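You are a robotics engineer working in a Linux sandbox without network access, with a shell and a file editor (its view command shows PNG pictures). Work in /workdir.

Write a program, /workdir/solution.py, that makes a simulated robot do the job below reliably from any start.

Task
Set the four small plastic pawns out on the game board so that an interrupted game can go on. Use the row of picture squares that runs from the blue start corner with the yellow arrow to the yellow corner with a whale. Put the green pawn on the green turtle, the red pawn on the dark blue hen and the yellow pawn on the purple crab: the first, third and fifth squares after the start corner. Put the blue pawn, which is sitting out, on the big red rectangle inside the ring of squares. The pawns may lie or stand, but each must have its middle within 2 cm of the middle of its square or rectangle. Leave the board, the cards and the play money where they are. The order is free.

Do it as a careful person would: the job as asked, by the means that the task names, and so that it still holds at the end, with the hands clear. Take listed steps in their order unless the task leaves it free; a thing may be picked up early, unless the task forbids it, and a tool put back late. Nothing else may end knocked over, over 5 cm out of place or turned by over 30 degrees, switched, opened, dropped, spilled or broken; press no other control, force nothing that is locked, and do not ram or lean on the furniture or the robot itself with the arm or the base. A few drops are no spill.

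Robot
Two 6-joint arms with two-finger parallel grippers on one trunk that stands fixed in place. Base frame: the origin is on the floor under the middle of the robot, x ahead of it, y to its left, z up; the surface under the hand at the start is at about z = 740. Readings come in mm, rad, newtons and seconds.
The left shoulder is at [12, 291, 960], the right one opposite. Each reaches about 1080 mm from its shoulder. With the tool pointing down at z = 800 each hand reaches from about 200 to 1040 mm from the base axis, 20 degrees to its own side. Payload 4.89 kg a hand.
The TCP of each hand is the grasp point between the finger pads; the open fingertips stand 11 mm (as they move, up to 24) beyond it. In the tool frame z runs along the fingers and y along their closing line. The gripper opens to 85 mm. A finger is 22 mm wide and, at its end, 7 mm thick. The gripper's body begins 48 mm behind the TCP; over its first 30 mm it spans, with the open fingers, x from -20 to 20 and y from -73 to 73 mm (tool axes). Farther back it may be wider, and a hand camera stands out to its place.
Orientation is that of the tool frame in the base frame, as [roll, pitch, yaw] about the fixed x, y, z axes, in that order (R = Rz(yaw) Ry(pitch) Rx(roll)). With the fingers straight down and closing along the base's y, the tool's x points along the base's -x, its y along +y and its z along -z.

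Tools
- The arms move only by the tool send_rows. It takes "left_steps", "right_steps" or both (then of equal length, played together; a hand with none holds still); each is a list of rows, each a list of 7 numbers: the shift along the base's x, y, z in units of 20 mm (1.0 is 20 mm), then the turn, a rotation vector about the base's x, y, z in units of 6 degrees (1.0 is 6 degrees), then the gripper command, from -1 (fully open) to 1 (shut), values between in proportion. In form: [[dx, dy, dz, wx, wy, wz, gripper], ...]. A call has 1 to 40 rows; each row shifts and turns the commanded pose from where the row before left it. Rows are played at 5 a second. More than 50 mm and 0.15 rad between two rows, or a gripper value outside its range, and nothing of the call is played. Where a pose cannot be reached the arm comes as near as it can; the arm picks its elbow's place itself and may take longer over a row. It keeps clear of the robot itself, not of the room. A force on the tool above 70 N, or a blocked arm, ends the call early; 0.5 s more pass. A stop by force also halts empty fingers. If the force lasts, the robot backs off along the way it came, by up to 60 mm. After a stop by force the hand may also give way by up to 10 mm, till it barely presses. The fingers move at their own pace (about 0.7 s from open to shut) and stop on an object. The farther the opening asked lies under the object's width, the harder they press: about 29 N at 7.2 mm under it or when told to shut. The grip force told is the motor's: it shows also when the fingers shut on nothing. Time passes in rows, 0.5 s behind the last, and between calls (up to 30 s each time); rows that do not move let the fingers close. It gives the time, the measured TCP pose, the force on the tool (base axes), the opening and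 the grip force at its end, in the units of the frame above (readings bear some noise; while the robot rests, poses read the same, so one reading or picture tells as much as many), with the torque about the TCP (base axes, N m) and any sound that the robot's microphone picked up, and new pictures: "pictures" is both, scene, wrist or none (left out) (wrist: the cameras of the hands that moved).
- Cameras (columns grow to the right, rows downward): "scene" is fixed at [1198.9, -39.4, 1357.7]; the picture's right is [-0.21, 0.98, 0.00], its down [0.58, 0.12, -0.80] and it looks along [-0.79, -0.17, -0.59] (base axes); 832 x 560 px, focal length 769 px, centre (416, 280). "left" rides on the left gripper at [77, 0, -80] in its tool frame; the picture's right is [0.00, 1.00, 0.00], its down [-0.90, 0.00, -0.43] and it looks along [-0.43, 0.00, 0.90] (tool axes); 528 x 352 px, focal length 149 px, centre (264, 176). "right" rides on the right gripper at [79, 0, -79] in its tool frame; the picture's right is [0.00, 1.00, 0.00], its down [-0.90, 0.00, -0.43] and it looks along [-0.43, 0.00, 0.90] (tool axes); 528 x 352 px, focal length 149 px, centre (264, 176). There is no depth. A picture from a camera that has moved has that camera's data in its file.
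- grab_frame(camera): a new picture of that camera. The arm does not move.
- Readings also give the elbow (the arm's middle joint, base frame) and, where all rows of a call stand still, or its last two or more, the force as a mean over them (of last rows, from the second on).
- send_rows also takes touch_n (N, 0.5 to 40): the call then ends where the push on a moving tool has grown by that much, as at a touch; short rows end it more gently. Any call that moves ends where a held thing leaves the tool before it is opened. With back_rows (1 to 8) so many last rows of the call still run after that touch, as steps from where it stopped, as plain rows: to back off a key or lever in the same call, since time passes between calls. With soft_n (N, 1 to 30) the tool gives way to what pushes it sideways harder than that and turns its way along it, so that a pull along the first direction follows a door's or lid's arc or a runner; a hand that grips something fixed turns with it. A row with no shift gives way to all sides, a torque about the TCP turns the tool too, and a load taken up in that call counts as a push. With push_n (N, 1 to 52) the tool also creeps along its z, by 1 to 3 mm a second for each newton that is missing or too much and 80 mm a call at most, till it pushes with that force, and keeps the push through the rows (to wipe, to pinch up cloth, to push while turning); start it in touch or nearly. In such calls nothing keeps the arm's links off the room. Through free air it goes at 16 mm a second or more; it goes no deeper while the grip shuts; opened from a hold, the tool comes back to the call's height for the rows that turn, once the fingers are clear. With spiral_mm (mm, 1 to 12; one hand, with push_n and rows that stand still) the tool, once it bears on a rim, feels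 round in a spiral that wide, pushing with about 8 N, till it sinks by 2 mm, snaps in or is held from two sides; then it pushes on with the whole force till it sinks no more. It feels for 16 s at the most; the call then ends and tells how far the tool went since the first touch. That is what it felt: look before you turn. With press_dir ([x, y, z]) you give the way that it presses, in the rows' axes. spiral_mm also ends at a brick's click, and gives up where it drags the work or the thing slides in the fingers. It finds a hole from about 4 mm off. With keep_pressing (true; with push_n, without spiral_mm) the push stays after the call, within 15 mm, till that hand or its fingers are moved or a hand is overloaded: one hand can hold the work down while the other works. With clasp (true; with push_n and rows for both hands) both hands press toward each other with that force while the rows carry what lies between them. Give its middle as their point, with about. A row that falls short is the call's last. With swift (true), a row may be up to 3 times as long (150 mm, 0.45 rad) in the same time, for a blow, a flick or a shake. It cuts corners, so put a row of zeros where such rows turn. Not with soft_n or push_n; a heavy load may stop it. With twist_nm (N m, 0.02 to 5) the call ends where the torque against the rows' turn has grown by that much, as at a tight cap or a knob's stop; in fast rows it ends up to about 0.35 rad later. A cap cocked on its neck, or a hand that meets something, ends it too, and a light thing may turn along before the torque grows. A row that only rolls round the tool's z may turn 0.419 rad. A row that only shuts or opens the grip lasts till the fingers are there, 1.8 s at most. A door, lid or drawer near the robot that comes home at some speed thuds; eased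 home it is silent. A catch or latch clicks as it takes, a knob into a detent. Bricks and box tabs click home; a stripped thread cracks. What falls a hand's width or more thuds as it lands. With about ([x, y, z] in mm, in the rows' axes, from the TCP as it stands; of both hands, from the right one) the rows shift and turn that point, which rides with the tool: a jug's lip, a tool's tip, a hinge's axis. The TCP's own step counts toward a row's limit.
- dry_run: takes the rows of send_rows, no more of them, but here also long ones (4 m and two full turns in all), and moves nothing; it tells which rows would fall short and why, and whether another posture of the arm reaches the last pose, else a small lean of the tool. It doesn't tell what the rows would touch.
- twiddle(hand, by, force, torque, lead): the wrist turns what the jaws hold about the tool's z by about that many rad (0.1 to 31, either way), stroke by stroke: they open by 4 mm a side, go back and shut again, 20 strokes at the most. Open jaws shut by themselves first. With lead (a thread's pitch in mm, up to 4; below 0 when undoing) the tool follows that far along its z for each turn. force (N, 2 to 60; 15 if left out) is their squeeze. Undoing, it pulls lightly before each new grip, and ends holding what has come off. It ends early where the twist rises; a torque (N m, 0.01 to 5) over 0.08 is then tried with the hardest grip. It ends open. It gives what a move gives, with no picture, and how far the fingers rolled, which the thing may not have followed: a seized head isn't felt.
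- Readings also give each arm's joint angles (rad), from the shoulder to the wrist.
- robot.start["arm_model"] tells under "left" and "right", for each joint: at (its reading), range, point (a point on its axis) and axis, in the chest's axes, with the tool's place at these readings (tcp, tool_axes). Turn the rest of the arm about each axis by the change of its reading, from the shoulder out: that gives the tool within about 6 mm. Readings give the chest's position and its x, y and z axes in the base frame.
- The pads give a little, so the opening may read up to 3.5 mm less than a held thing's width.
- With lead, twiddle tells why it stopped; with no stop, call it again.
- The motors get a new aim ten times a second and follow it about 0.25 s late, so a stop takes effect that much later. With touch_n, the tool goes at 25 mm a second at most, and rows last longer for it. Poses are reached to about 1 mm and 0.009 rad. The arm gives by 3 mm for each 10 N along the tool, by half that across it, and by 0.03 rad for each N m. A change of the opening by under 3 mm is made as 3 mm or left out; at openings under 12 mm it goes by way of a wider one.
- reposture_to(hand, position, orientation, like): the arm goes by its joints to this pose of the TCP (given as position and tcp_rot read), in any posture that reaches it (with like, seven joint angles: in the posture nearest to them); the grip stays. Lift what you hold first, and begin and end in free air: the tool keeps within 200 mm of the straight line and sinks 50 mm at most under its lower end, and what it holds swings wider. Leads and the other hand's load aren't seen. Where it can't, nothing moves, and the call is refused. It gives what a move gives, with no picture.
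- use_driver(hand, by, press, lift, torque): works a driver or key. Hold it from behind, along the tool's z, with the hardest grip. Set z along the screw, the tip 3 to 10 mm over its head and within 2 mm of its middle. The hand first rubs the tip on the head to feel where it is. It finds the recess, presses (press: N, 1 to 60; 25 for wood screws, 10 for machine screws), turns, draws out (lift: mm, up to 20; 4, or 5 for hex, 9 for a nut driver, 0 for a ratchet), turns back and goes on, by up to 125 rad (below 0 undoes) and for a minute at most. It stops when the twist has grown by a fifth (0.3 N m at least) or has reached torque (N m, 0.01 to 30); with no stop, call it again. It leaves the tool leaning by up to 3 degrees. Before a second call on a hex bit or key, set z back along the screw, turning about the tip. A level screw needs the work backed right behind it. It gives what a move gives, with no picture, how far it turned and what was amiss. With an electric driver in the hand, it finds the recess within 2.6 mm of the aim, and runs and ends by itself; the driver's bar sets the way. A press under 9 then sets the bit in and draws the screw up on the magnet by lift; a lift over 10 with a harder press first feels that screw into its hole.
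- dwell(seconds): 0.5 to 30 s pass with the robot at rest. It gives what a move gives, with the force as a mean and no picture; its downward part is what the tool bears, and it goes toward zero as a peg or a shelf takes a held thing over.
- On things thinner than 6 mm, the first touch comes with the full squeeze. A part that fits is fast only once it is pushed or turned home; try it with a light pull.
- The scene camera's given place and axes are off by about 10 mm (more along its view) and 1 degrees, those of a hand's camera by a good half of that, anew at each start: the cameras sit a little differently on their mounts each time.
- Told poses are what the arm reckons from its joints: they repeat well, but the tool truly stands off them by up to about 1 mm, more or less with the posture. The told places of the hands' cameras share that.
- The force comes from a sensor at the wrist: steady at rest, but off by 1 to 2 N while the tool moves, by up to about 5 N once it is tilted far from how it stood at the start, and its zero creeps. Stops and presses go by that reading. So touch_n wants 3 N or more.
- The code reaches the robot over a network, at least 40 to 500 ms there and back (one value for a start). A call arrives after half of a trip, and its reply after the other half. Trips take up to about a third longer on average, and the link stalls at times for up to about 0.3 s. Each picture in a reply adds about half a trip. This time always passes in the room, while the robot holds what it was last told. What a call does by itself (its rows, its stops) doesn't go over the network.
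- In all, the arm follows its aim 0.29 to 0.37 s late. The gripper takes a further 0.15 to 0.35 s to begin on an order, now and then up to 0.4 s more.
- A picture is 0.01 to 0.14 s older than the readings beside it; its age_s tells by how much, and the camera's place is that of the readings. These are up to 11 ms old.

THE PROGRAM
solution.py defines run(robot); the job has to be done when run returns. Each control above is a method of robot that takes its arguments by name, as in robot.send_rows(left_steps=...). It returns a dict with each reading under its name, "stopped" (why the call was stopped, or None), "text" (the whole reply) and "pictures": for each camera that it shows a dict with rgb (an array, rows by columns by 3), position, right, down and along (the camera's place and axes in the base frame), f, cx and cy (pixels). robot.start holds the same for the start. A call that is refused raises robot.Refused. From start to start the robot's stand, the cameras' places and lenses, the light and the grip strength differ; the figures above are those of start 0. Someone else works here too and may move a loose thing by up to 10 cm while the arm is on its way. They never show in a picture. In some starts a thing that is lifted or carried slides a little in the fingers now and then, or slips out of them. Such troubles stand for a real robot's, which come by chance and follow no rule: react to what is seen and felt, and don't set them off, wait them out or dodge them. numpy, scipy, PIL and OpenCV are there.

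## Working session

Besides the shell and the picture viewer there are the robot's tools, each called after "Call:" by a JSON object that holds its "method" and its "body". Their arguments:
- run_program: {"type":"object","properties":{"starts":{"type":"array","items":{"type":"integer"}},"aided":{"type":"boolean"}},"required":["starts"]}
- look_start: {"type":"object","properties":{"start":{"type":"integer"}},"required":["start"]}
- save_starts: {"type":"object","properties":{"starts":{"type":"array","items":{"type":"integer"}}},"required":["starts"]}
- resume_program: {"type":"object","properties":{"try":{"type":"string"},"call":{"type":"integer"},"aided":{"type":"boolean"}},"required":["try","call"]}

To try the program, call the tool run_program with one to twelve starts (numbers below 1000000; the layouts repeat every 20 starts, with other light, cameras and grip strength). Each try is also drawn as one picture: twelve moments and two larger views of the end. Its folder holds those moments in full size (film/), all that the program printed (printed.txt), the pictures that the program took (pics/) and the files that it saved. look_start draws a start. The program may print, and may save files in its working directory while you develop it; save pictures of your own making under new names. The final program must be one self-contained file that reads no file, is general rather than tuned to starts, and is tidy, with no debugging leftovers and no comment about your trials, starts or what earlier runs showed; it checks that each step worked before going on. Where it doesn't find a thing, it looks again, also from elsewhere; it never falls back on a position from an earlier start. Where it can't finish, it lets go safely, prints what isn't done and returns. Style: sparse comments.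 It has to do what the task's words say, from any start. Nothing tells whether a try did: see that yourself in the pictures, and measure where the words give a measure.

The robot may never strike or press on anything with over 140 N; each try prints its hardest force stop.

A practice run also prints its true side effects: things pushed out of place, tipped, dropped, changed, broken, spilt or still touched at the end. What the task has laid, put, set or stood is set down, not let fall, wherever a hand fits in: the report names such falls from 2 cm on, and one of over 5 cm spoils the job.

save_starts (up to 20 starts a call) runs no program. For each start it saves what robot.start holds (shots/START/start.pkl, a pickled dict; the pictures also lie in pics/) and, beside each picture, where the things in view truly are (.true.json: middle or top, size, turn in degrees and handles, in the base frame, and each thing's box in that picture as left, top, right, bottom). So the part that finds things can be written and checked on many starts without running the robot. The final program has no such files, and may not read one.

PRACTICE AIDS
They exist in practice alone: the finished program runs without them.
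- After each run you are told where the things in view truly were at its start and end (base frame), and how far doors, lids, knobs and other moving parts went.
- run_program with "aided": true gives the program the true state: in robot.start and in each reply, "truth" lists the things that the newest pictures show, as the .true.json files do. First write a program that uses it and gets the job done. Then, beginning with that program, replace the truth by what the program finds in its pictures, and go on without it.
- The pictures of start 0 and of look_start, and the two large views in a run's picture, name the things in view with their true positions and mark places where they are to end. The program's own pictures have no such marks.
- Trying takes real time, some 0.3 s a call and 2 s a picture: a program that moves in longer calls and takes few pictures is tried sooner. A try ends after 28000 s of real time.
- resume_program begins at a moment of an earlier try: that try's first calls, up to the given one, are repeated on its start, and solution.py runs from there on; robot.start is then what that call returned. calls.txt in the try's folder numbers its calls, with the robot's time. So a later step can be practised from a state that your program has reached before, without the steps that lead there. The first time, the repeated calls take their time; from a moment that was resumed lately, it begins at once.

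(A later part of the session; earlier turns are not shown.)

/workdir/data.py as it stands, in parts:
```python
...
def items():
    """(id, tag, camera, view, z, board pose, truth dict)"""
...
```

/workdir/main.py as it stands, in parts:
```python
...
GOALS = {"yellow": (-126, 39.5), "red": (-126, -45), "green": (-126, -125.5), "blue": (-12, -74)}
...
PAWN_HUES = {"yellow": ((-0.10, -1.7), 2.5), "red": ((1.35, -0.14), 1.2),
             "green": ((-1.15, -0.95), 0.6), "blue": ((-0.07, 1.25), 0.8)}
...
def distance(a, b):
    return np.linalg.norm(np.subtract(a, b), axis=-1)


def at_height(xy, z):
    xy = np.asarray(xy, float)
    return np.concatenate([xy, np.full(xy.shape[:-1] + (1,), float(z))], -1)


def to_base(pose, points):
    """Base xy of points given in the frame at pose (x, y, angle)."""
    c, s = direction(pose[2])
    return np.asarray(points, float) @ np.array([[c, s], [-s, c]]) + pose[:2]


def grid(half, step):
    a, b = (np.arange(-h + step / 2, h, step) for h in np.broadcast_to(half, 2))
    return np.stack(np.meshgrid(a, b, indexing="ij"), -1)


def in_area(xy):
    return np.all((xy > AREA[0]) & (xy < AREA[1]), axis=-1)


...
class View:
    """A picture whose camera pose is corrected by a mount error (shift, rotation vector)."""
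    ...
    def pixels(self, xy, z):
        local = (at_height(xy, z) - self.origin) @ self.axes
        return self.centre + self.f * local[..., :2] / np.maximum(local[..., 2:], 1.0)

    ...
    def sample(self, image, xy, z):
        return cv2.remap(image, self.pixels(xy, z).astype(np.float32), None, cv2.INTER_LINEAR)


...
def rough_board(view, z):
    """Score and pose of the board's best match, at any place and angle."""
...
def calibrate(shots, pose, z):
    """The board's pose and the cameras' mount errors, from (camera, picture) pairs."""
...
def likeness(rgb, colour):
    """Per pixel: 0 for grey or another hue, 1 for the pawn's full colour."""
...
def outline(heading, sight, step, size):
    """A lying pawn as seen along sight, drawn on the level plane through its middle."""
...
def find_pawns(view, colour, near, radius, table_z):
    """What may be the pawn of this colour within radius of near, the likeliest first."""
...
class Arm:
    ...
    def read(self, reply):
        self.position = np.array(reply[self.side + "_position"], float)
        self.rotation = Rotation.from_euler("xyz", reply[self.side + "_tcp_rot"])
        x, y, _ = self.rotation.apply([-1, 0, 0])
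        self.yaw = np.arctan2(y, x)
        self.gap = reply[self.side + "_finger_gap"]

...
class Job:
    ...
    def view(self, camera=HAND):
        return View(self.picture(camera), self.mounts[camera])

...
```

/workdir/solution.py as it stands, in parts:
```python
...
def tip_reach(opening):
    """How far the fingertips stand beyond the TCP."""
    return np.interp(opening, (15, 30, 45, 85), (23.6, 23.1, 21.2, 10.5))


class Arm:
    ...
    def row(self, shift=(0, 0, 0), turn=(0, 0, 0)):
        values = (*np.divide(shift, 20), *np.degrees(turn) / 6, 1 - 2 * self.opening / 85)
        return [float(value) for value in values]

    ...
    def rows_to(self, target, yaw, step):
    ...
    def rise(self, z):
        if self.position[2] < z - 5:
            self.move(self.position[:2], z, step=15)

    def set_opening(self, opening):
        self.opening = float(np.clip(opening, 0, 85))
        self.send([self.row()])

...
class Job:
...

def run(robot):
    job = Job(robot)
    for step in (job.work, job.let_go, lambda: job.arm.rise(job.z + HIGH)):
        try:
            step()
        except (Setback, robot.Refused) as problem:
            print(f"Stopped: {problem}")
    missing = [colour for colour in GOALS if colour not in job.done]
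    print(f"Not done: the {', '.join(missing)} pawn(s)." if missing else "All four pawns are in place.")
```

```bash
cd /workdir; nproc; cat > replay.py <<'E'
import json,glob,os,cv2,numpy as np,pickle,sys
import main as M
def pic(path):
    j=json.load(open(path[:-4]+'.json'))
    j={k:(np.array(v) if isinstance(v,list) else v) for k,v in j.items()}
    j['rgb']=cv2.imread(path)[...,::-1].copy(); j['name']=os.path.basename(path)[:-4]
    return j
def load(d,z=741.):
    c=d.replace('/','_'); c=f'cache/{c}.pkl'; os.makedirs('cache',exist_ok=True)
    R=[pic(p) for p in sorted(glob.glob(d+'/pics/*_right.png'))][1:]
    S=[pic(p) for p in sorted(glob.glob(d+'/pics/*_scene.png'))][1:]
    if os.path.exists(c): board,m=pickle.load(open(c,'rb'))
    else:
        _,pose=M.rough_board(M.View(S[0],np.zeros(6)),z)
        board,m=M.calibrate([('scene',S[1])]+[('right',p) for p in R[:4]],pose,z)
        pickle.dump((board,m),open(c,'wb'))
    return R,S,board,m
def one(d):
    R,S,board,m=load(d); out=[]
    for p in S[1:2]:
        v=M.View(p,m['scene']); out.append((p['name'],[(round(q.score,2),q.xy.round().tolist()) for q in M.find_pawns(v,'yellow',board[:2],520,741)[:3]]))
    for p in R[4:]:
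        v=M.View(p,m['right'])
        if v.origin[2]>905: continue
        r=[(round(q.score,2),q.xy.round().tolist()) for q in M.find_pawns(v,'yellow',v.origin[:2]+v.axes[:2,2]*70,70,741)[:2]]
        if r: out.append((p['name'],r))
    return d,out
if __name__=='__main__':
    from multiprocessing import Pool
    with Pool(4) as P:
        for d,o in P.map(one,sorted(glob.glob('runs/00[67]*'))):
            print(d)
            for x in o: print('  ',x)
E
time python replay.py
```

```text
2
runs/006_start0
   ('003_scene', [(0.82, [754.0, -273.0]), (0.77, [490.0, -185.0])])
   ('020_right', [(0.89, [756.0, -271.0])])
   ('024_right', [(0.85, [754.0, -271.0])])
   ('036_right', [(0.95, [496.0, 40.0])])
   ('090_right', [(0.71, [666.0, -95.0]), (0.71, [666.0, -95.0])])
   ('093_right', [(0.95, [496.0, 40.0])])
   ('099_right', [(0.7, [665.0, -94.0])])
runs/006_start19
   ('003_scene', [])
   ('042_right', [(0.83, [804.0, -272.0])])
   ('045_right', [(0.73, [803.0, -273.0])])
   ('066_right', [(0.84, [802.0, -272.0])])
   ('078_right', [(0.92, [544.0, 36.0])])
   ('129_right', [(0.73, [715.0, -95.0])])
   ('132_right', [(0.93, [545.0, 37.0])])
   ('138_right', [(0.74, [715.0, -95.0])])
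runs/006_start6
   ('003_scene', [(0.74, [758.0, -275.0])])
   ('020_right', [(0.9, [755.0, -272.0])])
   ('024_right', [(0.87, [754.0, -272.0])])
   ('036_right', [(0.96, [495.0, 37.0])])
   ('090_right', [(0.71, [665.0, -94.0])])
   ('093_right', [(0.96, [495.0, 37.0])])
runs/007_start21
   ('003_scene', [(0.92, [806.0, -322.0]), (0.73, [542.0, -239.0])])
   ('020_right', [(0.9, [806.0, -323.0])])
   ('024_right', [(0.83, [805.0, -323.0])])
   ('036_right', [(0.92, [546.0, -13.0])])
   ('110_right', [(0.93, [547.0, -13.0])])
runs/007_start22
   ('003_scene', [(0.89, [805.0, -273.0]), (0.71, [540.0, -189.0])])
   ('020_right', [(0.88, [805.0, -273.0])])
   ('024_right', [(0.84, [804.0, -273.0])])
   ('036_right', [(0.92, [546.0, 38.0])])
   ('090_right', [(0.7, [716.0, -96.0])])
   ('093_right', [(0.93, [545.0, 36.0])])
runs/007_start24
   ('003_scene', [(0.92, [805.0, -324.0]), (0.77, [541.0, -241.0])])
   ('020_right', [(0.89, [806.0, -323.0])])
   ('033_right', [(0.85, [781.0, -264.0])])
   ('035_right', [(0.77, [780.0, -264.0])])
   ('080_right', [(0.82, [781.0, -264.0])])
   ('092_right', [(0.96, [547.0, -12.0])])
   ('142_right', [(0.71, [716.0, -145.0])])
   ('144_right', [(0.96, [546.0, -13.0])])
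   ('151_right', [(0.71, [717.0, -145.0]), (0.71, [717.0, -145.0])])
runs/007_start25
   ('003_scene', [(0.92, [806.0, -274.0]), (0.76, [542.0, -191.0])])
   ('020_right', [(0.89, [806.0, -273.0])])
   ('024_right', [(0.86, [804.0, -272.0])])
   ('036_right', [(0.95, [547.0, 38.0])])
   ('090_right', [(0.74, [716.0, -95.0])])
   ('093_right', [(0.95, [547.0, 38.0])])
   ('099_right', [(0.72, [716.0, -95.0])])
runs/007_start27
   ('003_scene', [(0.88, [807.0, -321.0]), (0.73, [722.0, -147.0]), (0.73, [722.0, -147.0])])
   ('020_right', [(0.86, [806.0, -321.0])])
   ('024_right', [(0.81, [804.0, -321.0])])
   ('036_right', [(0.94, [546.0, -10.0])])
   ('093_right', [(0.95, [546.0, -10.0])])
runs/007_start28
   ('003_scene', [(0.89, [806.0, -271.0]), (0.73, [541.0, -188.0])])
   ('030_right', [(0.74, [885.0, -341.0])])
   ('076_right', [(0.78, [884.0, -340.0]), (0.78, [884.0, -340.0])])
   ('088_right', [(0.95, [544.0, 40.0])])
   ('138_right', [(0.73, [714.0, -94.0])])
   ('140_right', [(0.94, [544.0, 40.0])])
   ('147_right', [(0.73, [715.0, -94.0]), (0.73, [715.0, -94.0])])
runs/007_start29
   ('003_scene', [(0.92, [755.0, -273.0]), (0.71, [491.0, -189.0])])
   ('020_right', [(0.9, [756.0, -272.0])])
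   ('024_right', [(0.83, [755.0, -272.0])])
   ('036_right', [(0.96, [497.0, 38.0])])
   ('103_right', [(0.74, [667.0, -95.0]), (0.74, [667.0, -95.0])])
   ('105_right', [(0.96, [497.0, 37.0])])
   ('112_right', [(0.75, [667.0, -95.0]), (0.75, [667.0, -95.0])])
runs/007_start30
   ('003_scene', [(0.8, [807.0, -323.0]), (0.73, [541.0, -237.0])])
   ('020_right', [(0.86, [805.0, -322.0])])
   ('024_right', [(0.9, [720.0, -316.0])])
   ('032_right', [(0.9, [721.0, -315.0])])
   ('036_right', [(0.92, [719.0, -315.0])])
   ('048_right', [(0.91, [545.0, -12.0])])
   ('102_right', [(0.73, [716.0, -145.0])])
   ('104_right', [(0.91, [545.0, -13.0])])
   ('111_right', [(0.72, [716.0, -145.0])])
real	0m43.813s
user	1m25.470s
sys	0m0.639s
```

```bash
cd /workdir; cat > z1.py <<'E'
from replay import *
cases=[('007_start28','028_right',(885,-341)),('007_start28','030_right',(885,-341)),('007_start28','076_right',(885,-341)),('006_start19','042_right',(804,-272)),('006_start19','045_right',(804,-272)),('007_start24','033_right',(781,-264)),('007_start24','035_right',(781,-264)),('007_start27','020_right',(806,-321)),('007_start29','103_right',(667,-95)),('007_start29','105_right',(497,37))]
cols=[]
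for d,n,xy in cases:
    R,S,b,m=load('runs/'+d); p=[p for p in R if p['name']==n][0]; v=M.View(p,m['right'])
    u,w=v.pixels(np.array(xy,float),746).round().astype(int)
    c=p['rgb'][w-22:w+22,u-22:u+22]
    L=np.log(cv2.GaussianBlur(c.astype('f4'),(0,0),.5)+6)
    rg,bg=L[...,0]-L[...,1],L[...,2]-L[...,1]
    like=M.likeness(p['rgb'],'yellow')[w-22:w+22,u-22:u+22]
    def g(x,lo,hi): return np.repeat((np.clip((x-lo)/(hi-lo),0,1)*255).astype('u1')[...,None],3,2)
    t=[c[...,::-1],g(like,0,1),g(-bg,0,2.5),g(rg,-.3,.3),g(L[...,1],3.5,5.5)]
    cols.append(np.vstack([cv2.resize(x,(160,160),interpolation=cv2.INTER_NEAREST) for x in t]))
    print(d,n,'centre',c[20:24,20:24].mean((0,1)).round(),'bg',np.median(c.reshape(-1,3),0),'bg',bg[20:24,20:24].mean().round(2),np.median(bg).round(2),'rg',rg[20:24,20:24].mean().round(2),np.median(rg).round(2),[round(q.score,2) for q in M.find_pawns(v,'yellow',np.array(xy,float),15,741)])
cv2.imwrite('v/a.png',np.hstack(cols))
E
python z1.py
```

```text
007_start28 028_right centre [100. 110.  27.] bg [117. 112.  47.] bg -1.27 -0.78 rg -0.09 0.05 [0.74]
007_start28 030_right centre [65. 72. 16.] bg [89. 86. 37.] bg -1.26 -0.77 rg -0.09 0.04 [0.73]
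007_start28 076_right centre [62. 69. 21.] bg [72. 71. 29.] bg -1.13 -0.78 rg -0.1 0.04 [0.78, 0.78]
006_start19 042_right centre [120. 136.  31.] bg [119. 117.  50.] bg -1.37 -0.78 rg -0.12 0.02 [0.83]
006_start19 045_right centre [73. 88. 15.] bg [86. 87. 39.] bg -1.51 -0.74 rg -0.17 0.01 [0.73]
007_start24 033_right centre [86. 91. 19.] bg [91. 92. 37.] bg -1.37 -0.83 rg -0.05 0.07 [0.85]
007_start24 035_right centre [40. 40.  5.] bg [54. 59. 27.] bg -1.45 -0.84 rg 0.01 0.08 [0.77]
007_start27 020_right centre [83. 95. 15.] bg [83. 83. 35.] bg -1.61 -0.76 rg -0.13 0.01 [0.86]
007_start29 103_right centre [88. 94. 52.] bg [85. 71. 63.] bg -0.55 0.08 rg -0.07 -0.02 [0.74, 0.74]
007_start29 105_right centre [111. 121.  17.] bg [129. 138. 139.] bg -1.7 -0.01 rg -0.08 -0.05 [0.96]
```

View /workdir/v/a.png

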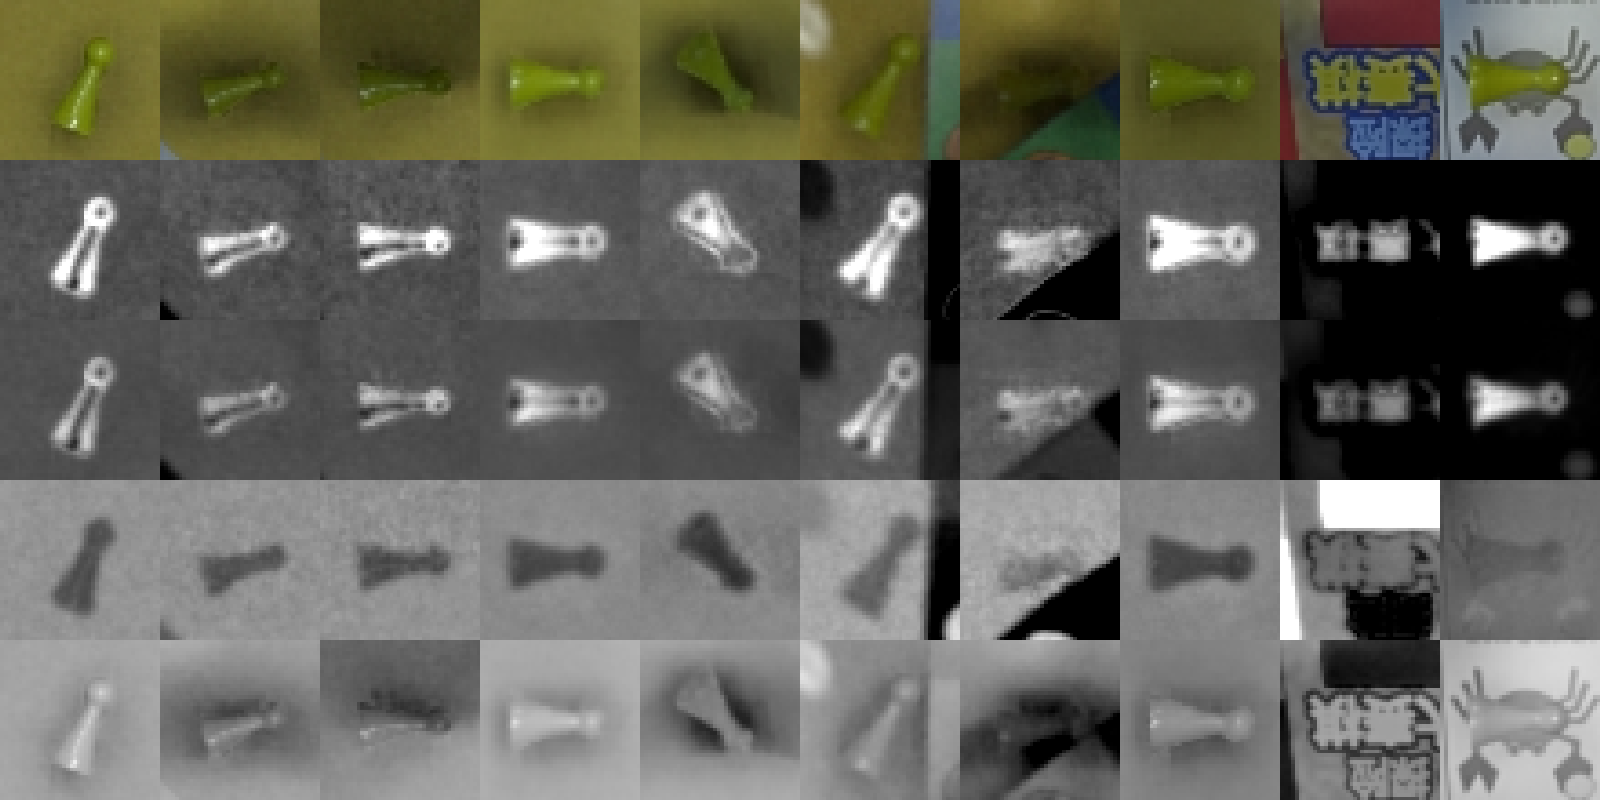

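```bash
cd /workdir; cat > ds.py <<'E'
"""dataset of (id, kind, View, z, truth{col:[xy,...]})"""
from replay import *
def build(runs):
    out=[]
    for id,tag,c,p,m,z,pose,T in pickle.load(open('items.pkl','rb')):
        out.append(dict(id=f'{id}:{tag}',cam=c,pic=p,mount=m,z=float(z),board=pose,truth={k:np.array(v[:2]) for k,v in T.items()}))
    for d in runs:
        R,S,b,m=load(d)
        for c,ps in (('right',R),('scene',S[1:])):
            for p in ps: out.append(dict(id=d[5:]+':'+p['name'],cam=c,pic=p,mount=m[c],z=741.,board=b,truth=None))
    return out
if __name__=='__main__':
    D=build(sorted(glob.glob('runs/00[67]*'))); pickle.dump(D,open('D.pkl','wb')); print(len(D))
E
python ds.py; cat > alt.py <<'E'
import main as M, numpy as np, cv2
from main import *
def cues(rgb,colour,lim=0.15):
    hue, strictness = PAWN_HUES[colour]
    u, v = np.float32(np.divide(hue, np.dot(hue, hue)))
    r, g, b = np.moveaxis(np.log(cv2.GaussianBlur(rgb.astype(np.float32), (0, 0), 0.5) + 6), -1, 0)
    along, across = (r - g) * u + (b - g) * v, (r - g) * v - (b - g) * u
    like=np.clip(along - strictness * np.abs(across), 0, 1)
    return np.stack([like,np.clip(across,-lim,lim)/lim/2, np.clip(along,0,1)],-1)
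def fit(view,F,xy,z,chs,eps=1e-3):
    step, size = 0.7, 67
    sight = at_height(xy, z) - view.origin
    blur = 0.8 * np.linalg.norm(sight) / view.f / step
    cells = xy + grid((size + 26) * step / 2, step)
    seen = view.sample(F, cells, z)
    S=[np.ascontiguousarray(seen[...,c]) for c in chs]; n=len(S)
    cor=lambda a,k:cv2.matchTemplate(a,k,cv2.TM_CCORR)
    def match(heading):
        shape = outline(heading, sight, step, size)
        zone = (cv2.GaussianBlur(shape, (0, 0), 4.5 / step) > 0.06).astype(np.float32)
        zone /= zone.sum()
        model = np.clip((cv2.GaussianBlur(shape, (0, 0), blur) - 0.3) / 0.7, 0, 1)
        share = (model * zone).sum()
        spread = np.sqrt(((model - share) ** 2 * zone).sum()) + 1e-6
        mean=[cor(s,zone) for s in S]
        common=[cor(s,(model - share) * zone / spread) for s in S]
        inside = mean[0] + common[0] / spread * (1 - share)
        v0=np.maximum(cor(S[0]*S[0],zone)-mean[0]**2,0)+1e-3
        r=np.maximum(common[0],0)**2/v0
        if n>1:
            v1=np.maximum(cor(S[1]*S[1],zone)-mean[1]**2,0)+eps
            c01=cor(S[0]*S[1],zone)-mean[0]*mean[1]
            r=r+(common[0]>0)*(common[1]-c01/v0*common[0])**2/np.maximum(v1-c01**2/v0,eps)
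        scores=np.sqrt(r)-0.5*np.maximum(0.65-inside,0)
        _, score, _, (j, i) = cv2.minMaxLoc(scores)
        return (score, cells[i + size // 2, j + size // 2], heading, float(inside[i,j]), float(np.sqrt(r[i,j])))
    best=lambda hs:max(map(match,hs),key=lambda p:p[0])
    rough = best(np.radians(np.arange(0, 360, 20)))
    return best(rough[2] + np.radians(np.arange(-12, 13, 3)))
def spots(view,like,near,radius,z,n=24):
    cells = near + grid(radius + 30, 2)
    flat = view.sample(like, cells, z)
    blobs = cv2.GaussianBlur(flat, (0, 0), 2.2) - cv2.GaussianBlur(flat, (0, 0), 6)
    peaks = (blobs == cv2.dilate(blobs, np.ones((11, 11)))) & (blobs > 0.02)
    peaks &= (distance(cells, near) < radius) & in_area(cells)
    return cells[peaks][np.argsort(-blobs[peaks])[:n]]
E
cat > ev1.py <<'E'
from alt import *
import pickle
from multiprocessing import Pool
cv2.setNumThreads(1)
D=pickle.load(open('D.pkl','rb'))
def kind(d,v):
    if d['cam']=='scene': return 'scene'
    h=v.origin[2]-d['z']
    return 'hover' if h<140 else 'close' if h<170 else 'mid' if h<230 else 'high'
def one(k):
    d=D[k]; v=View(d['pic'],d['mount']); z=d['z']+5.3; K=kind(d,v); out=[]
    if K=='high' or d['cam']=='left': return out
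    near,rad=(d['board'][:2],520) if K=='scene' else (v.origin[:2]+v.axes[:2,2]*(170 if K=='hover' else 70 if K=='close' else 100),dict(hover=35,close=75,mid=150)[K])
    for col in GOALS:
        F=cues(v.rgb,col)
        for rank,xy in enumerate(spots(v,np.ascontiguousarray(F[...,0]),near,rad,z)):
            a=fit(v,F,xy,z,[0])
            if a[0]<.4: continue
            out.append(dict(k=k,kind=K,col=col,rank=rank,seed=xy,a=a,b=fit(v,F,xy,z,[0,1])))
    return out
if __name__=='__main__':
    with Pool(2) as P: R=sum(P.map(one,range(len(D)),4),[])
    pickle.dump(R,open('E1.pkl','wb')); print(len(R))
E
time OMP_NUM_THREADS=1 timeout 570 python ev1.py
```

```text
485
real	9m30.022s
user	0m0.478s
sys	0m0.206s
```

```bash
cd /workdir; pkill -f ev1.py; cat > t0.py <<'E'
import time
from ev1 import *
for k in (3,200,210,230):
    t=time.time(); r=one(k); print(k,D[k]['id'],len(r),time.time()-t)
E
OMP_NUM_THREADS=1 timeout 200 python t0.py
```

```text
3 start1:2:survey 0 0.00023508071899414062
200 006_start19:055_right 5 1.361950397491455
210 006_start19:102_right 1 0.30098938941955566
230 006_start6:039_right 1 0.4869208335876465
```

```bash
cd /workdir; python - <<'E'
s=open('ev1.py').read()
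s=s[:s.index("if __name__")]+'''if __name__=='__main__':
    import sys
    h=int(sys.argv[1]); R=[]
    for k in range(h,len(D),2): R+=one(k)
    pickle.dump(R,open(f'E1_{h}.pkl','wb')); print(len(R))
'''
open('ev1.py','w').write(s)
E
export OMP_NUM_THREADS=1 OPENBLAS_NUM_THREADS=1; time (python ev1.py 0 & python ev1.py 1 & wait)
```

```text
Still running in the background as job /tmp/bash_jobs.1000/daaa60fc7688 (pid 2185).
```

```bash
cd /workdir; ps aux | grep ev1 | head; ls -la E1*; top -bn1 | head -12
```

```text
agent     2207  0.0  0.0   4320  2640 ?        S    12:57   0:00 grep ev1
top - 12:58:00 up  2:13,  0 users,  load average: 2.11, 2.03, 1.59
Tasks: 84 total, 3 running, 81 sleep, 0 d-sleep, 0 stopped, 0 zombie
%Cpu(s): 95.3 us,  2.3 sy,  0.0 ni,  0.0 id,  0.0 wa,  0.0 hi,  0.0 si,  2.3 st 
MiB Mem :   3984.7 total,   1220.7 free,   2799.3 used,    177.4 buff/cache     
MiB Swap:      0.0 total,      0.0 free,      0.0 used.   1185.4 avail Mem 

  PID USER      PR  NI    VIRT    RES    SHR S  %CPU  %MEM     TIME+ COMMAND
 2189 agent     20   0 1625676   1.3g  55204 R  97.2  32.2   9:41.46 python3.13
 2190 agent     20   0 1608928   1.2g  55256 R  92.4  31.8   9:40.73 python3.13
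  675 root      20   0       0      0      0 I   4.9   0.0   0:29.64 kdamond.0
    1 root      10 -10   65488  13256   9996 S   0.0   0.3   0:26.15 process_a+
    2 root      20   0       0      0      0 S   0.0   0.0   0:00.00 kthreaddls: cannot access 'E1*': No such file or directory
```

```bash
cd /workdir; cat > sh1.py <<'E'
from alt import *
import pickle,sys
D=pickle.load(open('D.pkl','rb'))
R=pickle.load(open('E1_0.pkl','rb'))+pickle.load(open('E1_1.pkl','rb'))
def dedupe(rs,key):
    out=[]
    for r in sorted(rs,key=lambda r:-r[key][0]):
        if not any(o['k']==r['k'] and o['col']==r['col'] and distance(o[key][1],r[key][1])<8 for o in out): out.append(r)
    return out
def tile(r,key,sz=64):
    d=D[r['k']]; v=View(d['pic'],d['mount'])
    im=v.sample(v.rgb,r[key][1]+grid(24,48/sz),d['z']+5.3)[...,::-1]
    im=np.clip(im*1.3,0,255).astype('u1'); im=np.vstack([im,np.zeros((14,sz,3),'u1')])
    cv2.putText(im,f"{r['a'][0]*100:.0f}>{r[key][0]*100:.0f}",(2,sz+11),0,.42,(255,255,255)); return im
def sheet(rs,key,f,n=24):
    ts=[tile(r,key) for r in rs]
    while len(ts)%n: ts.append(np.zeros_like(ts[0]))
    cv2.imwrite(f,np.vstack([np.hstack(ts[i:i+n]) for i in range(0,len(ts),n)]))
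if __name__=='__main__':
    rs=dedupe([r for r in R if r['kind']=='close' and max(r['a'][0],r['b'][0])>.68],'b')
    rs=[r for r in rs if r['b'][0]<.93]
    rs.sort(key=lambda r:(r['col'],-r['b'][0])); print(len(R),len(rs)); sheet(rs,'b','v/a.png')
E
python sh1.py
```

```text
7971 107
```

View /workdir/v/a.png

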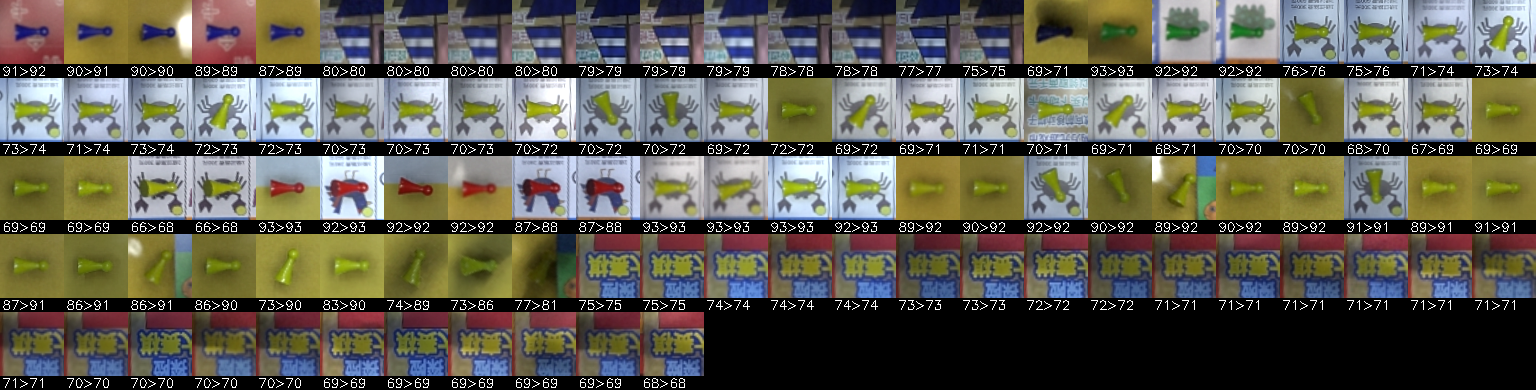

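```bash
cd /workdir; cat > sh2.py <<'E'
from sh1 import *
rs=dedupe([r for r in R if r['kind']=='close' and r['col']=='blue' and .68<r['b'][0]<.73],'b')
for r in rs:
    d=D[r['k']]; print(d['id'],r['a'],r['b']); v=View(d['pic'],d['mount']); u,w=v.pixels(r['b'][1],746).astype(int); print(v.rgb[w-1:w+2,u-5:u+6].reshape(-1,3).tolist())
    cv2.imwrite('v/c.png',v.rgb[...,::-1])
rs=dedupe([r for r in R if r['kind']=='hover' and max(r['a'][0],r['b'][0])>.6],'b'); rs=[r for r in rs if r['b'][0]<.92]
rs.sort(key=lambda r:(r['col'],-r['b'][0])); print(len(rs)); sheet(rs,'b','v/a.png')
rs=dedupe([r for r in R if r['kind']=='mid' and max(r['a'][0],r['b'][0])>.68],'b'); 
rs.sort(key=lambda r:(r['col'],-r['b'][0])); print(len(rs)); sheet(rs,'b','v/b.png')
cv2.imwrite('v/a.png',np.vstack([cv2.imread('v/a.png'),np.zeros((20,1536,3),'u1'),cv2.imread('v/b.png')]))
E
python sh2.py
```

```text
007_start24:094_right (0.689522922039032, array([ 684.86926748, -362.4325599 ]), np.float64(1.5882496193148399), 0.33428290486335754, 0.8473814725875854) (0.7126325964927673, array([ 684.86926748, -362.4325599 ]), np.float64(1.5882496193148399), 0.33428290486335754, 0.8704911470413208)
[[8, 8, 24], [8, 8, 25], [11, 11, 25], [10, 10, 23], [10, 11, 23], [9, 12, 23], [9, 8, 22], [9, 8, 20], [11, 12, 19], [11, 12, 18], [8, 9, 16], [10, 10, 29], [10, 11, 30], [11, 11, 29], [9, 9, 27], [5, 7, 23], [6, 10, 25], [8, 7, 26], [9, 7, 25], [9, 9, 24], [6, 7, 20], [5, 6, 19], [17, 17, 36], [17, 19, 39], [18, 18, 36], [16, 14, 34], [10, 10, 30], [11, 12, 30], [11, 10, 29], [12, 9, 27], [11, 8, 23], [9, 10, 22], [7, 9, 21]]
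42
118
```

View /workdir/v/a.png

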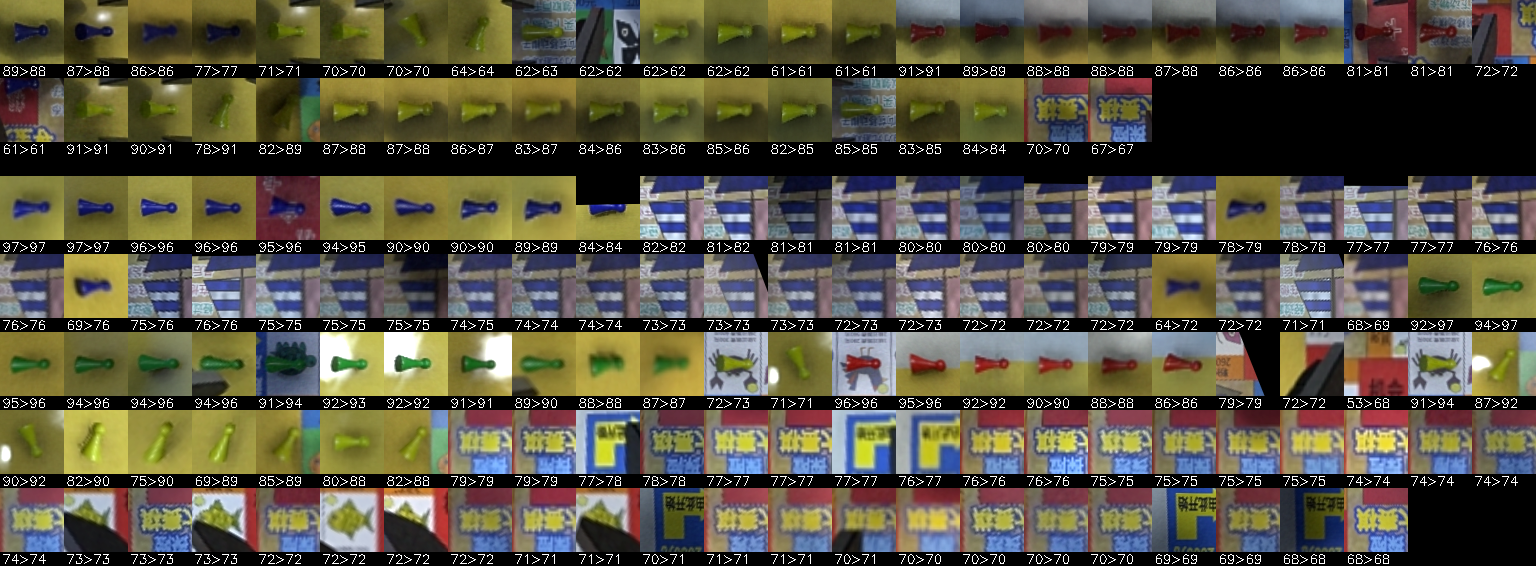

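```bash
cd /workdir; cat > lab.py <<'E'
from sh1 import *
import copy,collections
by=collections.defaultdict(list)
for r in R:
    if r['b'][0]>.55: by[(r['k'],r['col'])].append(r)
rs=sum((dedupe(v,'b') for v in by.values()),[])
run=lambda r:D[r['k']]['id'].split(':')[0]
sure=collections.defaultdict(list)
for r in rs:
    if r['kind']=='close' and r['b'][0]>.85: sure[run(r),r['col']].append(r['b'][1])
C=[]
for r in rs:
    d=D[r['k']]; xy=r['b'][1]
    if d['truth'] is not None: pts=[d['truth'][r['col']]] if r['col'] in d['truth'] else []
    else: pts=sure[run(r),r['col']]
    e=min([distance(xy,p) for p in pts]+[99])
    if 8<=e<20: continue
    v=View(d['pic'],d['mount']); u,w=v.pixels(xy,d['z']+5.3).astype(int)
    h=int(45*v.f/distance(at_height(xy,746),v.origin)*1.6)+4
    u0,w0=max(u-h,0),max(w-h,0)
    v.rgb=v.rgb[w0:w+h,u0:u+h].copy(); v.centre=v.centre-[u0,w0]
    if min(v.rgb.shape[:2])<8: continue
    C.append(dict(id=d['id'],kind=r['kind'],col=r['col'],true=e<8,view=v,z=d['z']+5.3,xy=xy.copy(),heading=r['b'][2],a=r['a'][0],b=r['b'][0],rank=r['rank']))
pickle.dump(C,open('C.pkl','wb')); print(collections.Counter((c['kind'],bool(c['true'])) for c in C))
E
python lab.py; cat > tu.py <<'E'
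from main import *
import pickle,sys,itertools
C=pickle.load(open('C.pkl','rb'))
step,size=.7,67
def prep(c):
    v=c['view']; sight=at_height(c['xy'],c['z'])-v.origin; blur=0.8*np.linalg.norm(sight)/v.f/step
    shape=outline(c['heading'],sight,step,size)
    zone=(cv2.GaussianBlur(shape,(0,0),4.5/step)>0.06).astype('f4'); zone/=zone.sum()
    model=np.clip((cv2.GaussianBlur(shape,(0,0),blur)-0.3)/0.7,0,1)
    c['zone'],c['model']=zone,model
    c['px']=v.pixels(c['xy']+grid(size*step/2,step),c['z']).astype('f4')[:size,:size]
for c in C: prep(c)
def score(c,off=6,lim=.15,eps=1e-3,pale=.65,k=.5,third=False,sig=.5,hues=PAWN_HUES,two=True,top=1):
    hue,st=hues[c['col']]; u,v=np.float32(np.divide(hue,np.dot(hue,hue)))
    r,g,b=np.moveaxis(np.log(cv2.GaussianBlur(c['view'].rgb.astype('f4'),(0,0),sig)+off),-1,0)
    al,ac=(r-g)*u+(b-g)*v,(r-g)*v-(b-g)*u
    F=[np.clip(al-st*np.abs(ac),0,top)]+[np.clip(ac,-lim,lim)/lim/2]*two+[np.clip(al,-.5,1)]*third
    S=np.stack([cv2.remap(f.astype('f4'),c['px'],None,1).ravel() for f in F])
    w=c['zone'].ravel(); m=c['model'].ravel(); share=w@m; sp=np.sqrt(w@(m-share)**2)
    mean=S@w; S0=S-mean[:,None]; cov=(S0*w)@S0.T+np.diag([1e-3]+[eps]*(len(F)-1)); com=S0@(w*(m-share))/sp
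    inside=mean[0]+com[0]/sp*(1-share)
    return np.sqrt(com@np.linalg.solve(cov,com))-k*max(pale-inside,0),inside
def rep(name,**kw):
    s=np.array([score(c,**kw)[0] for c in C]); out=f'{name:28s}'
    for K in ('close','hover','mid','scene'):
        t=np.array([x for x,c in zip(s,C) if c['kind']==K and c['true']]); f=np.array([x for x,c in zip(s,C) if c['kind']==K and not c['true']])
        out+=f' | {K} T '+' '.join(f'{x*100:.0f}' for x in np.percentile(t,[0,1,5,50]))+' F '+' '.join(f'{x*100:.0f}' for x in np.percentile(f,[90,100]))
    print(out,flush=True); return s
if __name__=='__main__':
    rep('one',two=False); rep('two')
    for off in (2,4): rep(f'off{off}',off=off)
    for lim in (.08,.3): rep(f'lim{lim}',lim=lim)
    for eps in (3e-4,4e-3): rep(f'eps{eps}',eps=eps)
    rep('third',third=True); rep('third off3',third=True,off=3)
    rep('pale.55',pale=.55); rep('k.3',k=.3); rep('top.8',top=.8,pale=.6)
E
OMP_NUM_THREADS=1 python tu.py
```

```text
Counter({('scene', False): 1479, ('mid', False): 387, ('scene', True): 332, ('close', True): 193, ('close', False): 170, ('hover', True): 68, ('mid', True): 42, ('hover', False): 22})
one                          | close T 70 71 86 95 F 73 81 | hover T 75 75 78 92 F 70 71 | mid T 53 58 64 91 F 74 82 | scene T 52 55 67 92 F 71 86
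two                          | close T 72 85 90 95 F 74 81 | hover T 76 80 84 92 F 70 71 | mid T 66 68 76 92 F 74 82 | scene T 57 57 81 93 F 72 92
off2                         | close T 76 85 90 95 F 76 83 | hover T 81 82 84 94 F 72 74 | mid T 66 69 78 92 F 75 85 | scene T 58 58 81 93 F 73 91
off4                         | close T 74 85 90 95 F 75 82 | hover T 78 81 84 93 F 71 73 | mid T 66 69 77 92 F 74 83 | scene T 57 58 81 93 F 73 91
lim0.08                      | close T 71 86 91 95 F 73 81 | hover T 76 80 84 92 F 70 71 | mid T 66 66 77 93 F 74 82 | scene T 56 56 81 93 F 72 93
lim0.3                       | close T 72 81 89 95 F 75 81 | hover T 76 80 84 92 F 70 71 | mid T 66 67 73 91 F 74 82 | scene T 55 57 81 92 F 72 89
eps0.0003                    | close T 72 87 91 95 F 74 81 | hover T 76 80 84 92 F 70 71 | mid T 66 69 77 93 F 74 82 | scene T 57 57 81 93 F 73 93
eps0.004                     | close T 72 81 89 95 F 74 81 | hover T 76 80 83 92 F 70 71 | mid T 66 66 73 91 F 74 82 | scene T 55 57 81 92 F 72 89
third                        | close T 80 88 91 96 F 76 81 | hover T 82 82 85 93 F 71 74 | mid T 74 76 81 92 F 74 82 | scene T 57 58 82 94 F 73 92
third off3                   | close T 80 87 91 96 F 77 82 | hover T 83 84 85 94 F 72 76 | mid T 75 77 83 93 F 75 84 | scene T 58 58 82 94 F 73 91
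pale.55                      | close T 77 85 91 95 F 79 86 | hover T 81 81 85 94 F 74 76 | mid T 71 73 81 94 F 78 87 | scene T 62 62 82 93 F 75 92
k.3                          | close T 78 85 90 95 F 81 83 | hover T 81 81 85 93 F 77 78 | mid T 69 73 81 92 F 79 85 | scene T 63 63 82 93 F 76 92
top.8                        | close T 75 85 89 96 F 76 83 | hover T 78 80 84 94 F 72 74 | mid T 67 70 78 93 F 76 84 | scene T 59 59 81 94 F 73 90
```

```bash
cd /workdir; cat > tu2.py <<'E'
from tu import *
kw=dict(third=True,off=4,lim=.1,eps=5e-4)
s=rep('x',**kw)
def tile(c,x,sz=64):
    v=c['view']; im=v.sample(v.rgb,c['xy']+grid(24,48/sz),c['z'])[...,::-1]
    im=np.clip(im*1.3,0,255).astype('u1'); im=np.vstack([im,np.zeros((28,sz,3),'u1')])
    cv2.putText(im,f"{c['col'][0]} {x*100:.0f} r{c['rank']}",(2,sz+11),0,.38,(255,255,255));cv2.putText(im,f"in {score(c,**kw)[1]:.2f}",(2,sz+24),0,.38,(255,255,255)); return im
rows=[]
for K in ('close','hover','mid','scene'):
    for t in (True,False):
        L=sorted([(x,i) for i,(x,c) in enumerate(zip(s,C)) if c['kind']==K and bool(c['true'])==t],reverse=not t)[:24]
        ts=[tile(C[i],x) for x,i in L]; ts+=[np.zeros_like(ts[0])]*(24-len(ts)); rows.append(np.hstack(ts))
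cv2.imwrite('v/a.png',np.vstack(rows))
E
OMP_NUM_THREADS=1 python tu2.py
```

```text
x                            | close T 81 89 92 96 F 76 82 | hover T 83 83 86 94 F 72 76 | mid T 75 76 83 93 F 75 84 | scene T 58 58 81 94 F 73 93
```

View /workdir/v/a.png

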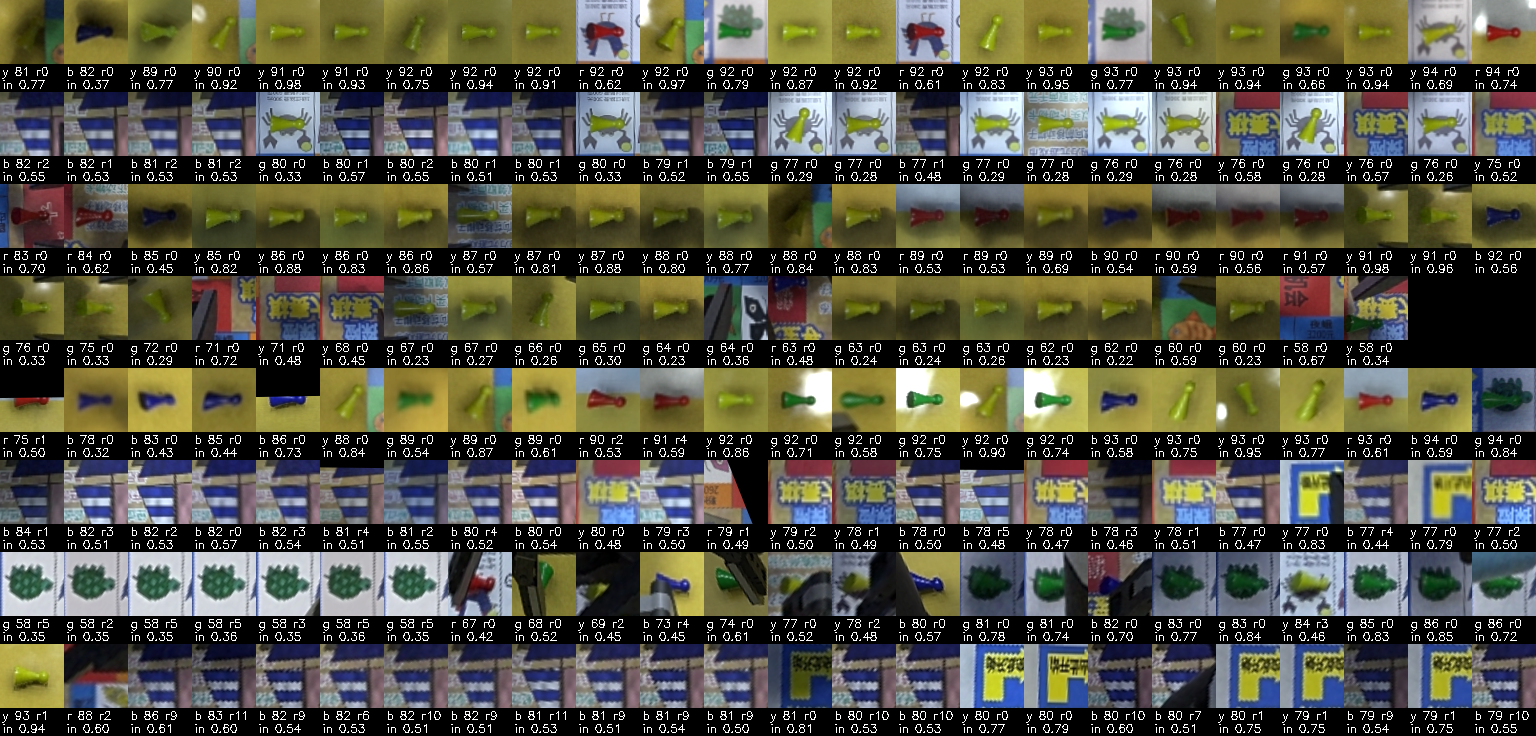

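```bash
cd /workdir; cat > z2.py <<'E'
from replay import *
rows=[]
for d in ('007_start22','006_start6','007_start21','007_start29'):
    R,S,b,m=load('runs/'+d); g=M.to_base(b,M.GOALS['green']); ts=[]
    for p in R[4:]:
        v=M.View(p,m['right']); u=v.pixels(g,746)
        if not(10<u[0]<518 and 5<u[1]<230): continue
        q=M.find_pawns(v,'green',g,25,741)
        if not q: continue
        im=v.sample(v.rgb,g+M.grid(32,.4),746)[...,::-1].copy()
        cv2.putText(im,p['name'][:3],(2,14),0,.5,(0,0,255),2); ts.append(im)
        print(d,p['name'],(q[0].xy-g).round(1),round(np.degrees(q[0].heading)),round(q[0].score,2))
    ts=(ts+[np.zeros_like(ts[0])]*9)[:9]; rows.append(np.hstack(ts))
cv2.imwrite('v/a.png',np.vstack(rows))
E
python z2.py
```

```text
007_start22 073_right [ 0.  -0.4] 89 0.95
007_start22 093_right [ 1.3 -7.1] 269 0.85
007_start22 095_right [ 2. -9.] 269 0.92
007_start22 097_right [ 2.  -8.9] 269 0.96
006_start6 073_right [0.  0.3] 88 0.94
006_start6 093_right [-2.1 -0.9] 111 0.94
006_start6 095_right [-2.8  0.3] 111 0.88
006_start6 097_right [-3.5  0.3] 111 0.95
007_start21 091_right [ 0.7 -1.1] 89 0.92
007_start21 110_right [ 2.7 -1.6] 86 0.93
007_start21 112_right [ 2.7 -3. ] 86 0.84
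007_start21 115_right [ 2.7 -2.4] 86 0.92
007_start29 086_right [-0.7  1. ] 91 0.94
007_start29 105_right [-2.7  1.1] 94 0.94
007_start29 108_right [-2.7  2.4] 91 0.92
007_start29 110_right [-2.7  2.3] 94 0.94
```

View /workdir/v/a.png

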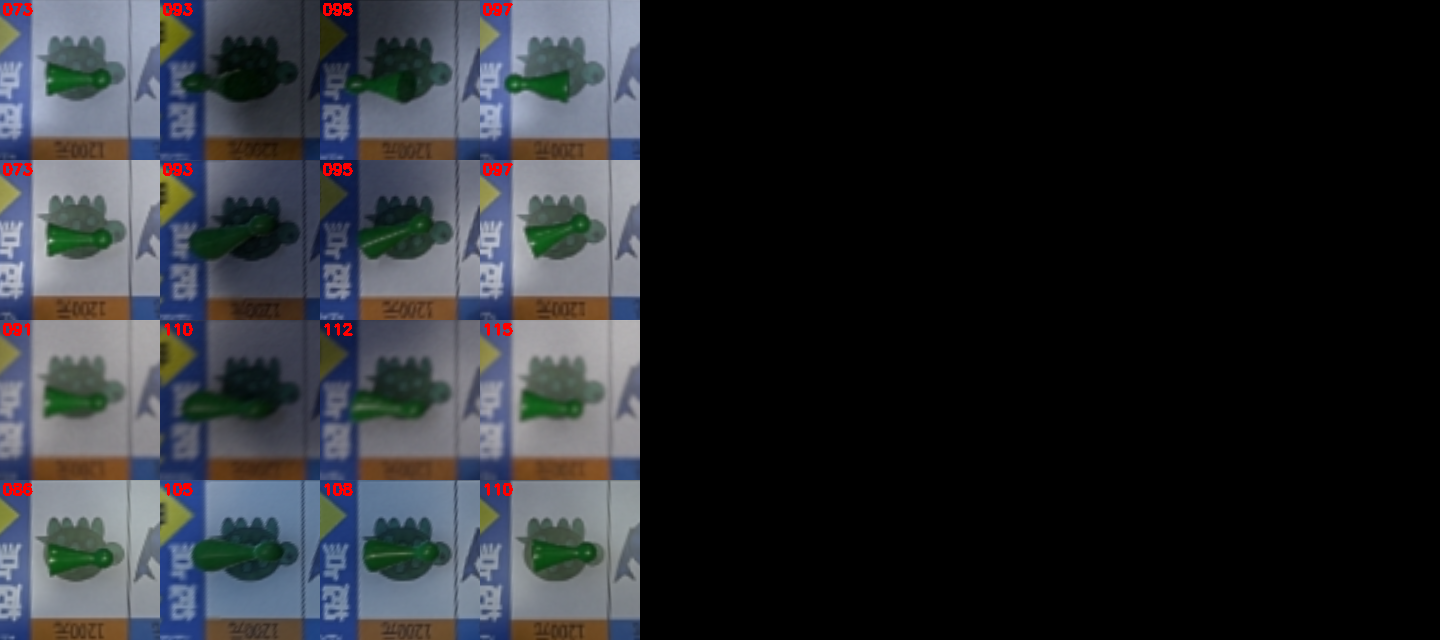

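```bash
cd /workdir; cat > probe.py <<'E'
exec(open('/workdir/good1.py').read()) if False else None
E
python - <<'E'
s=open('/workdir/good1.py').read()
s=s[:s.index('def run(robot):')]+'''
def run(robot):
    job=Job(robot); arm=job.arm; job.z=741.0
    def tell(tag):
        T={}
        for c in ("scene","left"):
            for t in robot.grab_frame(camera=c)["truth"]:
                if "pawn" in t["name"]: T[t["name"].split()[0]]=t["centre"]+[t["yaw"]]
        print(tag,arm.position.round(1),arm.gap,T)
    arm.opening=18.0
    tell("start")
    rows=arm.rows_to(at_height(arm.position[:2],job.z+tip_reach(arm.gap)-11),arm.yaw,3)
    r=robot.send_rows(right_steps=rows+[arm.row((0,0,.8))],touch_n=3.5,back_rows=1); arm.read(r); print(r["text"][:600])
    tell("touched")
    arm.set_opening(arm.gap+10); tell("opened")
    arm.rise(job.z+75); tell("risen")
'''
open('/workdir/solution.py','w').write(s)
E
rm probe.py
```

```text
(no output)
```

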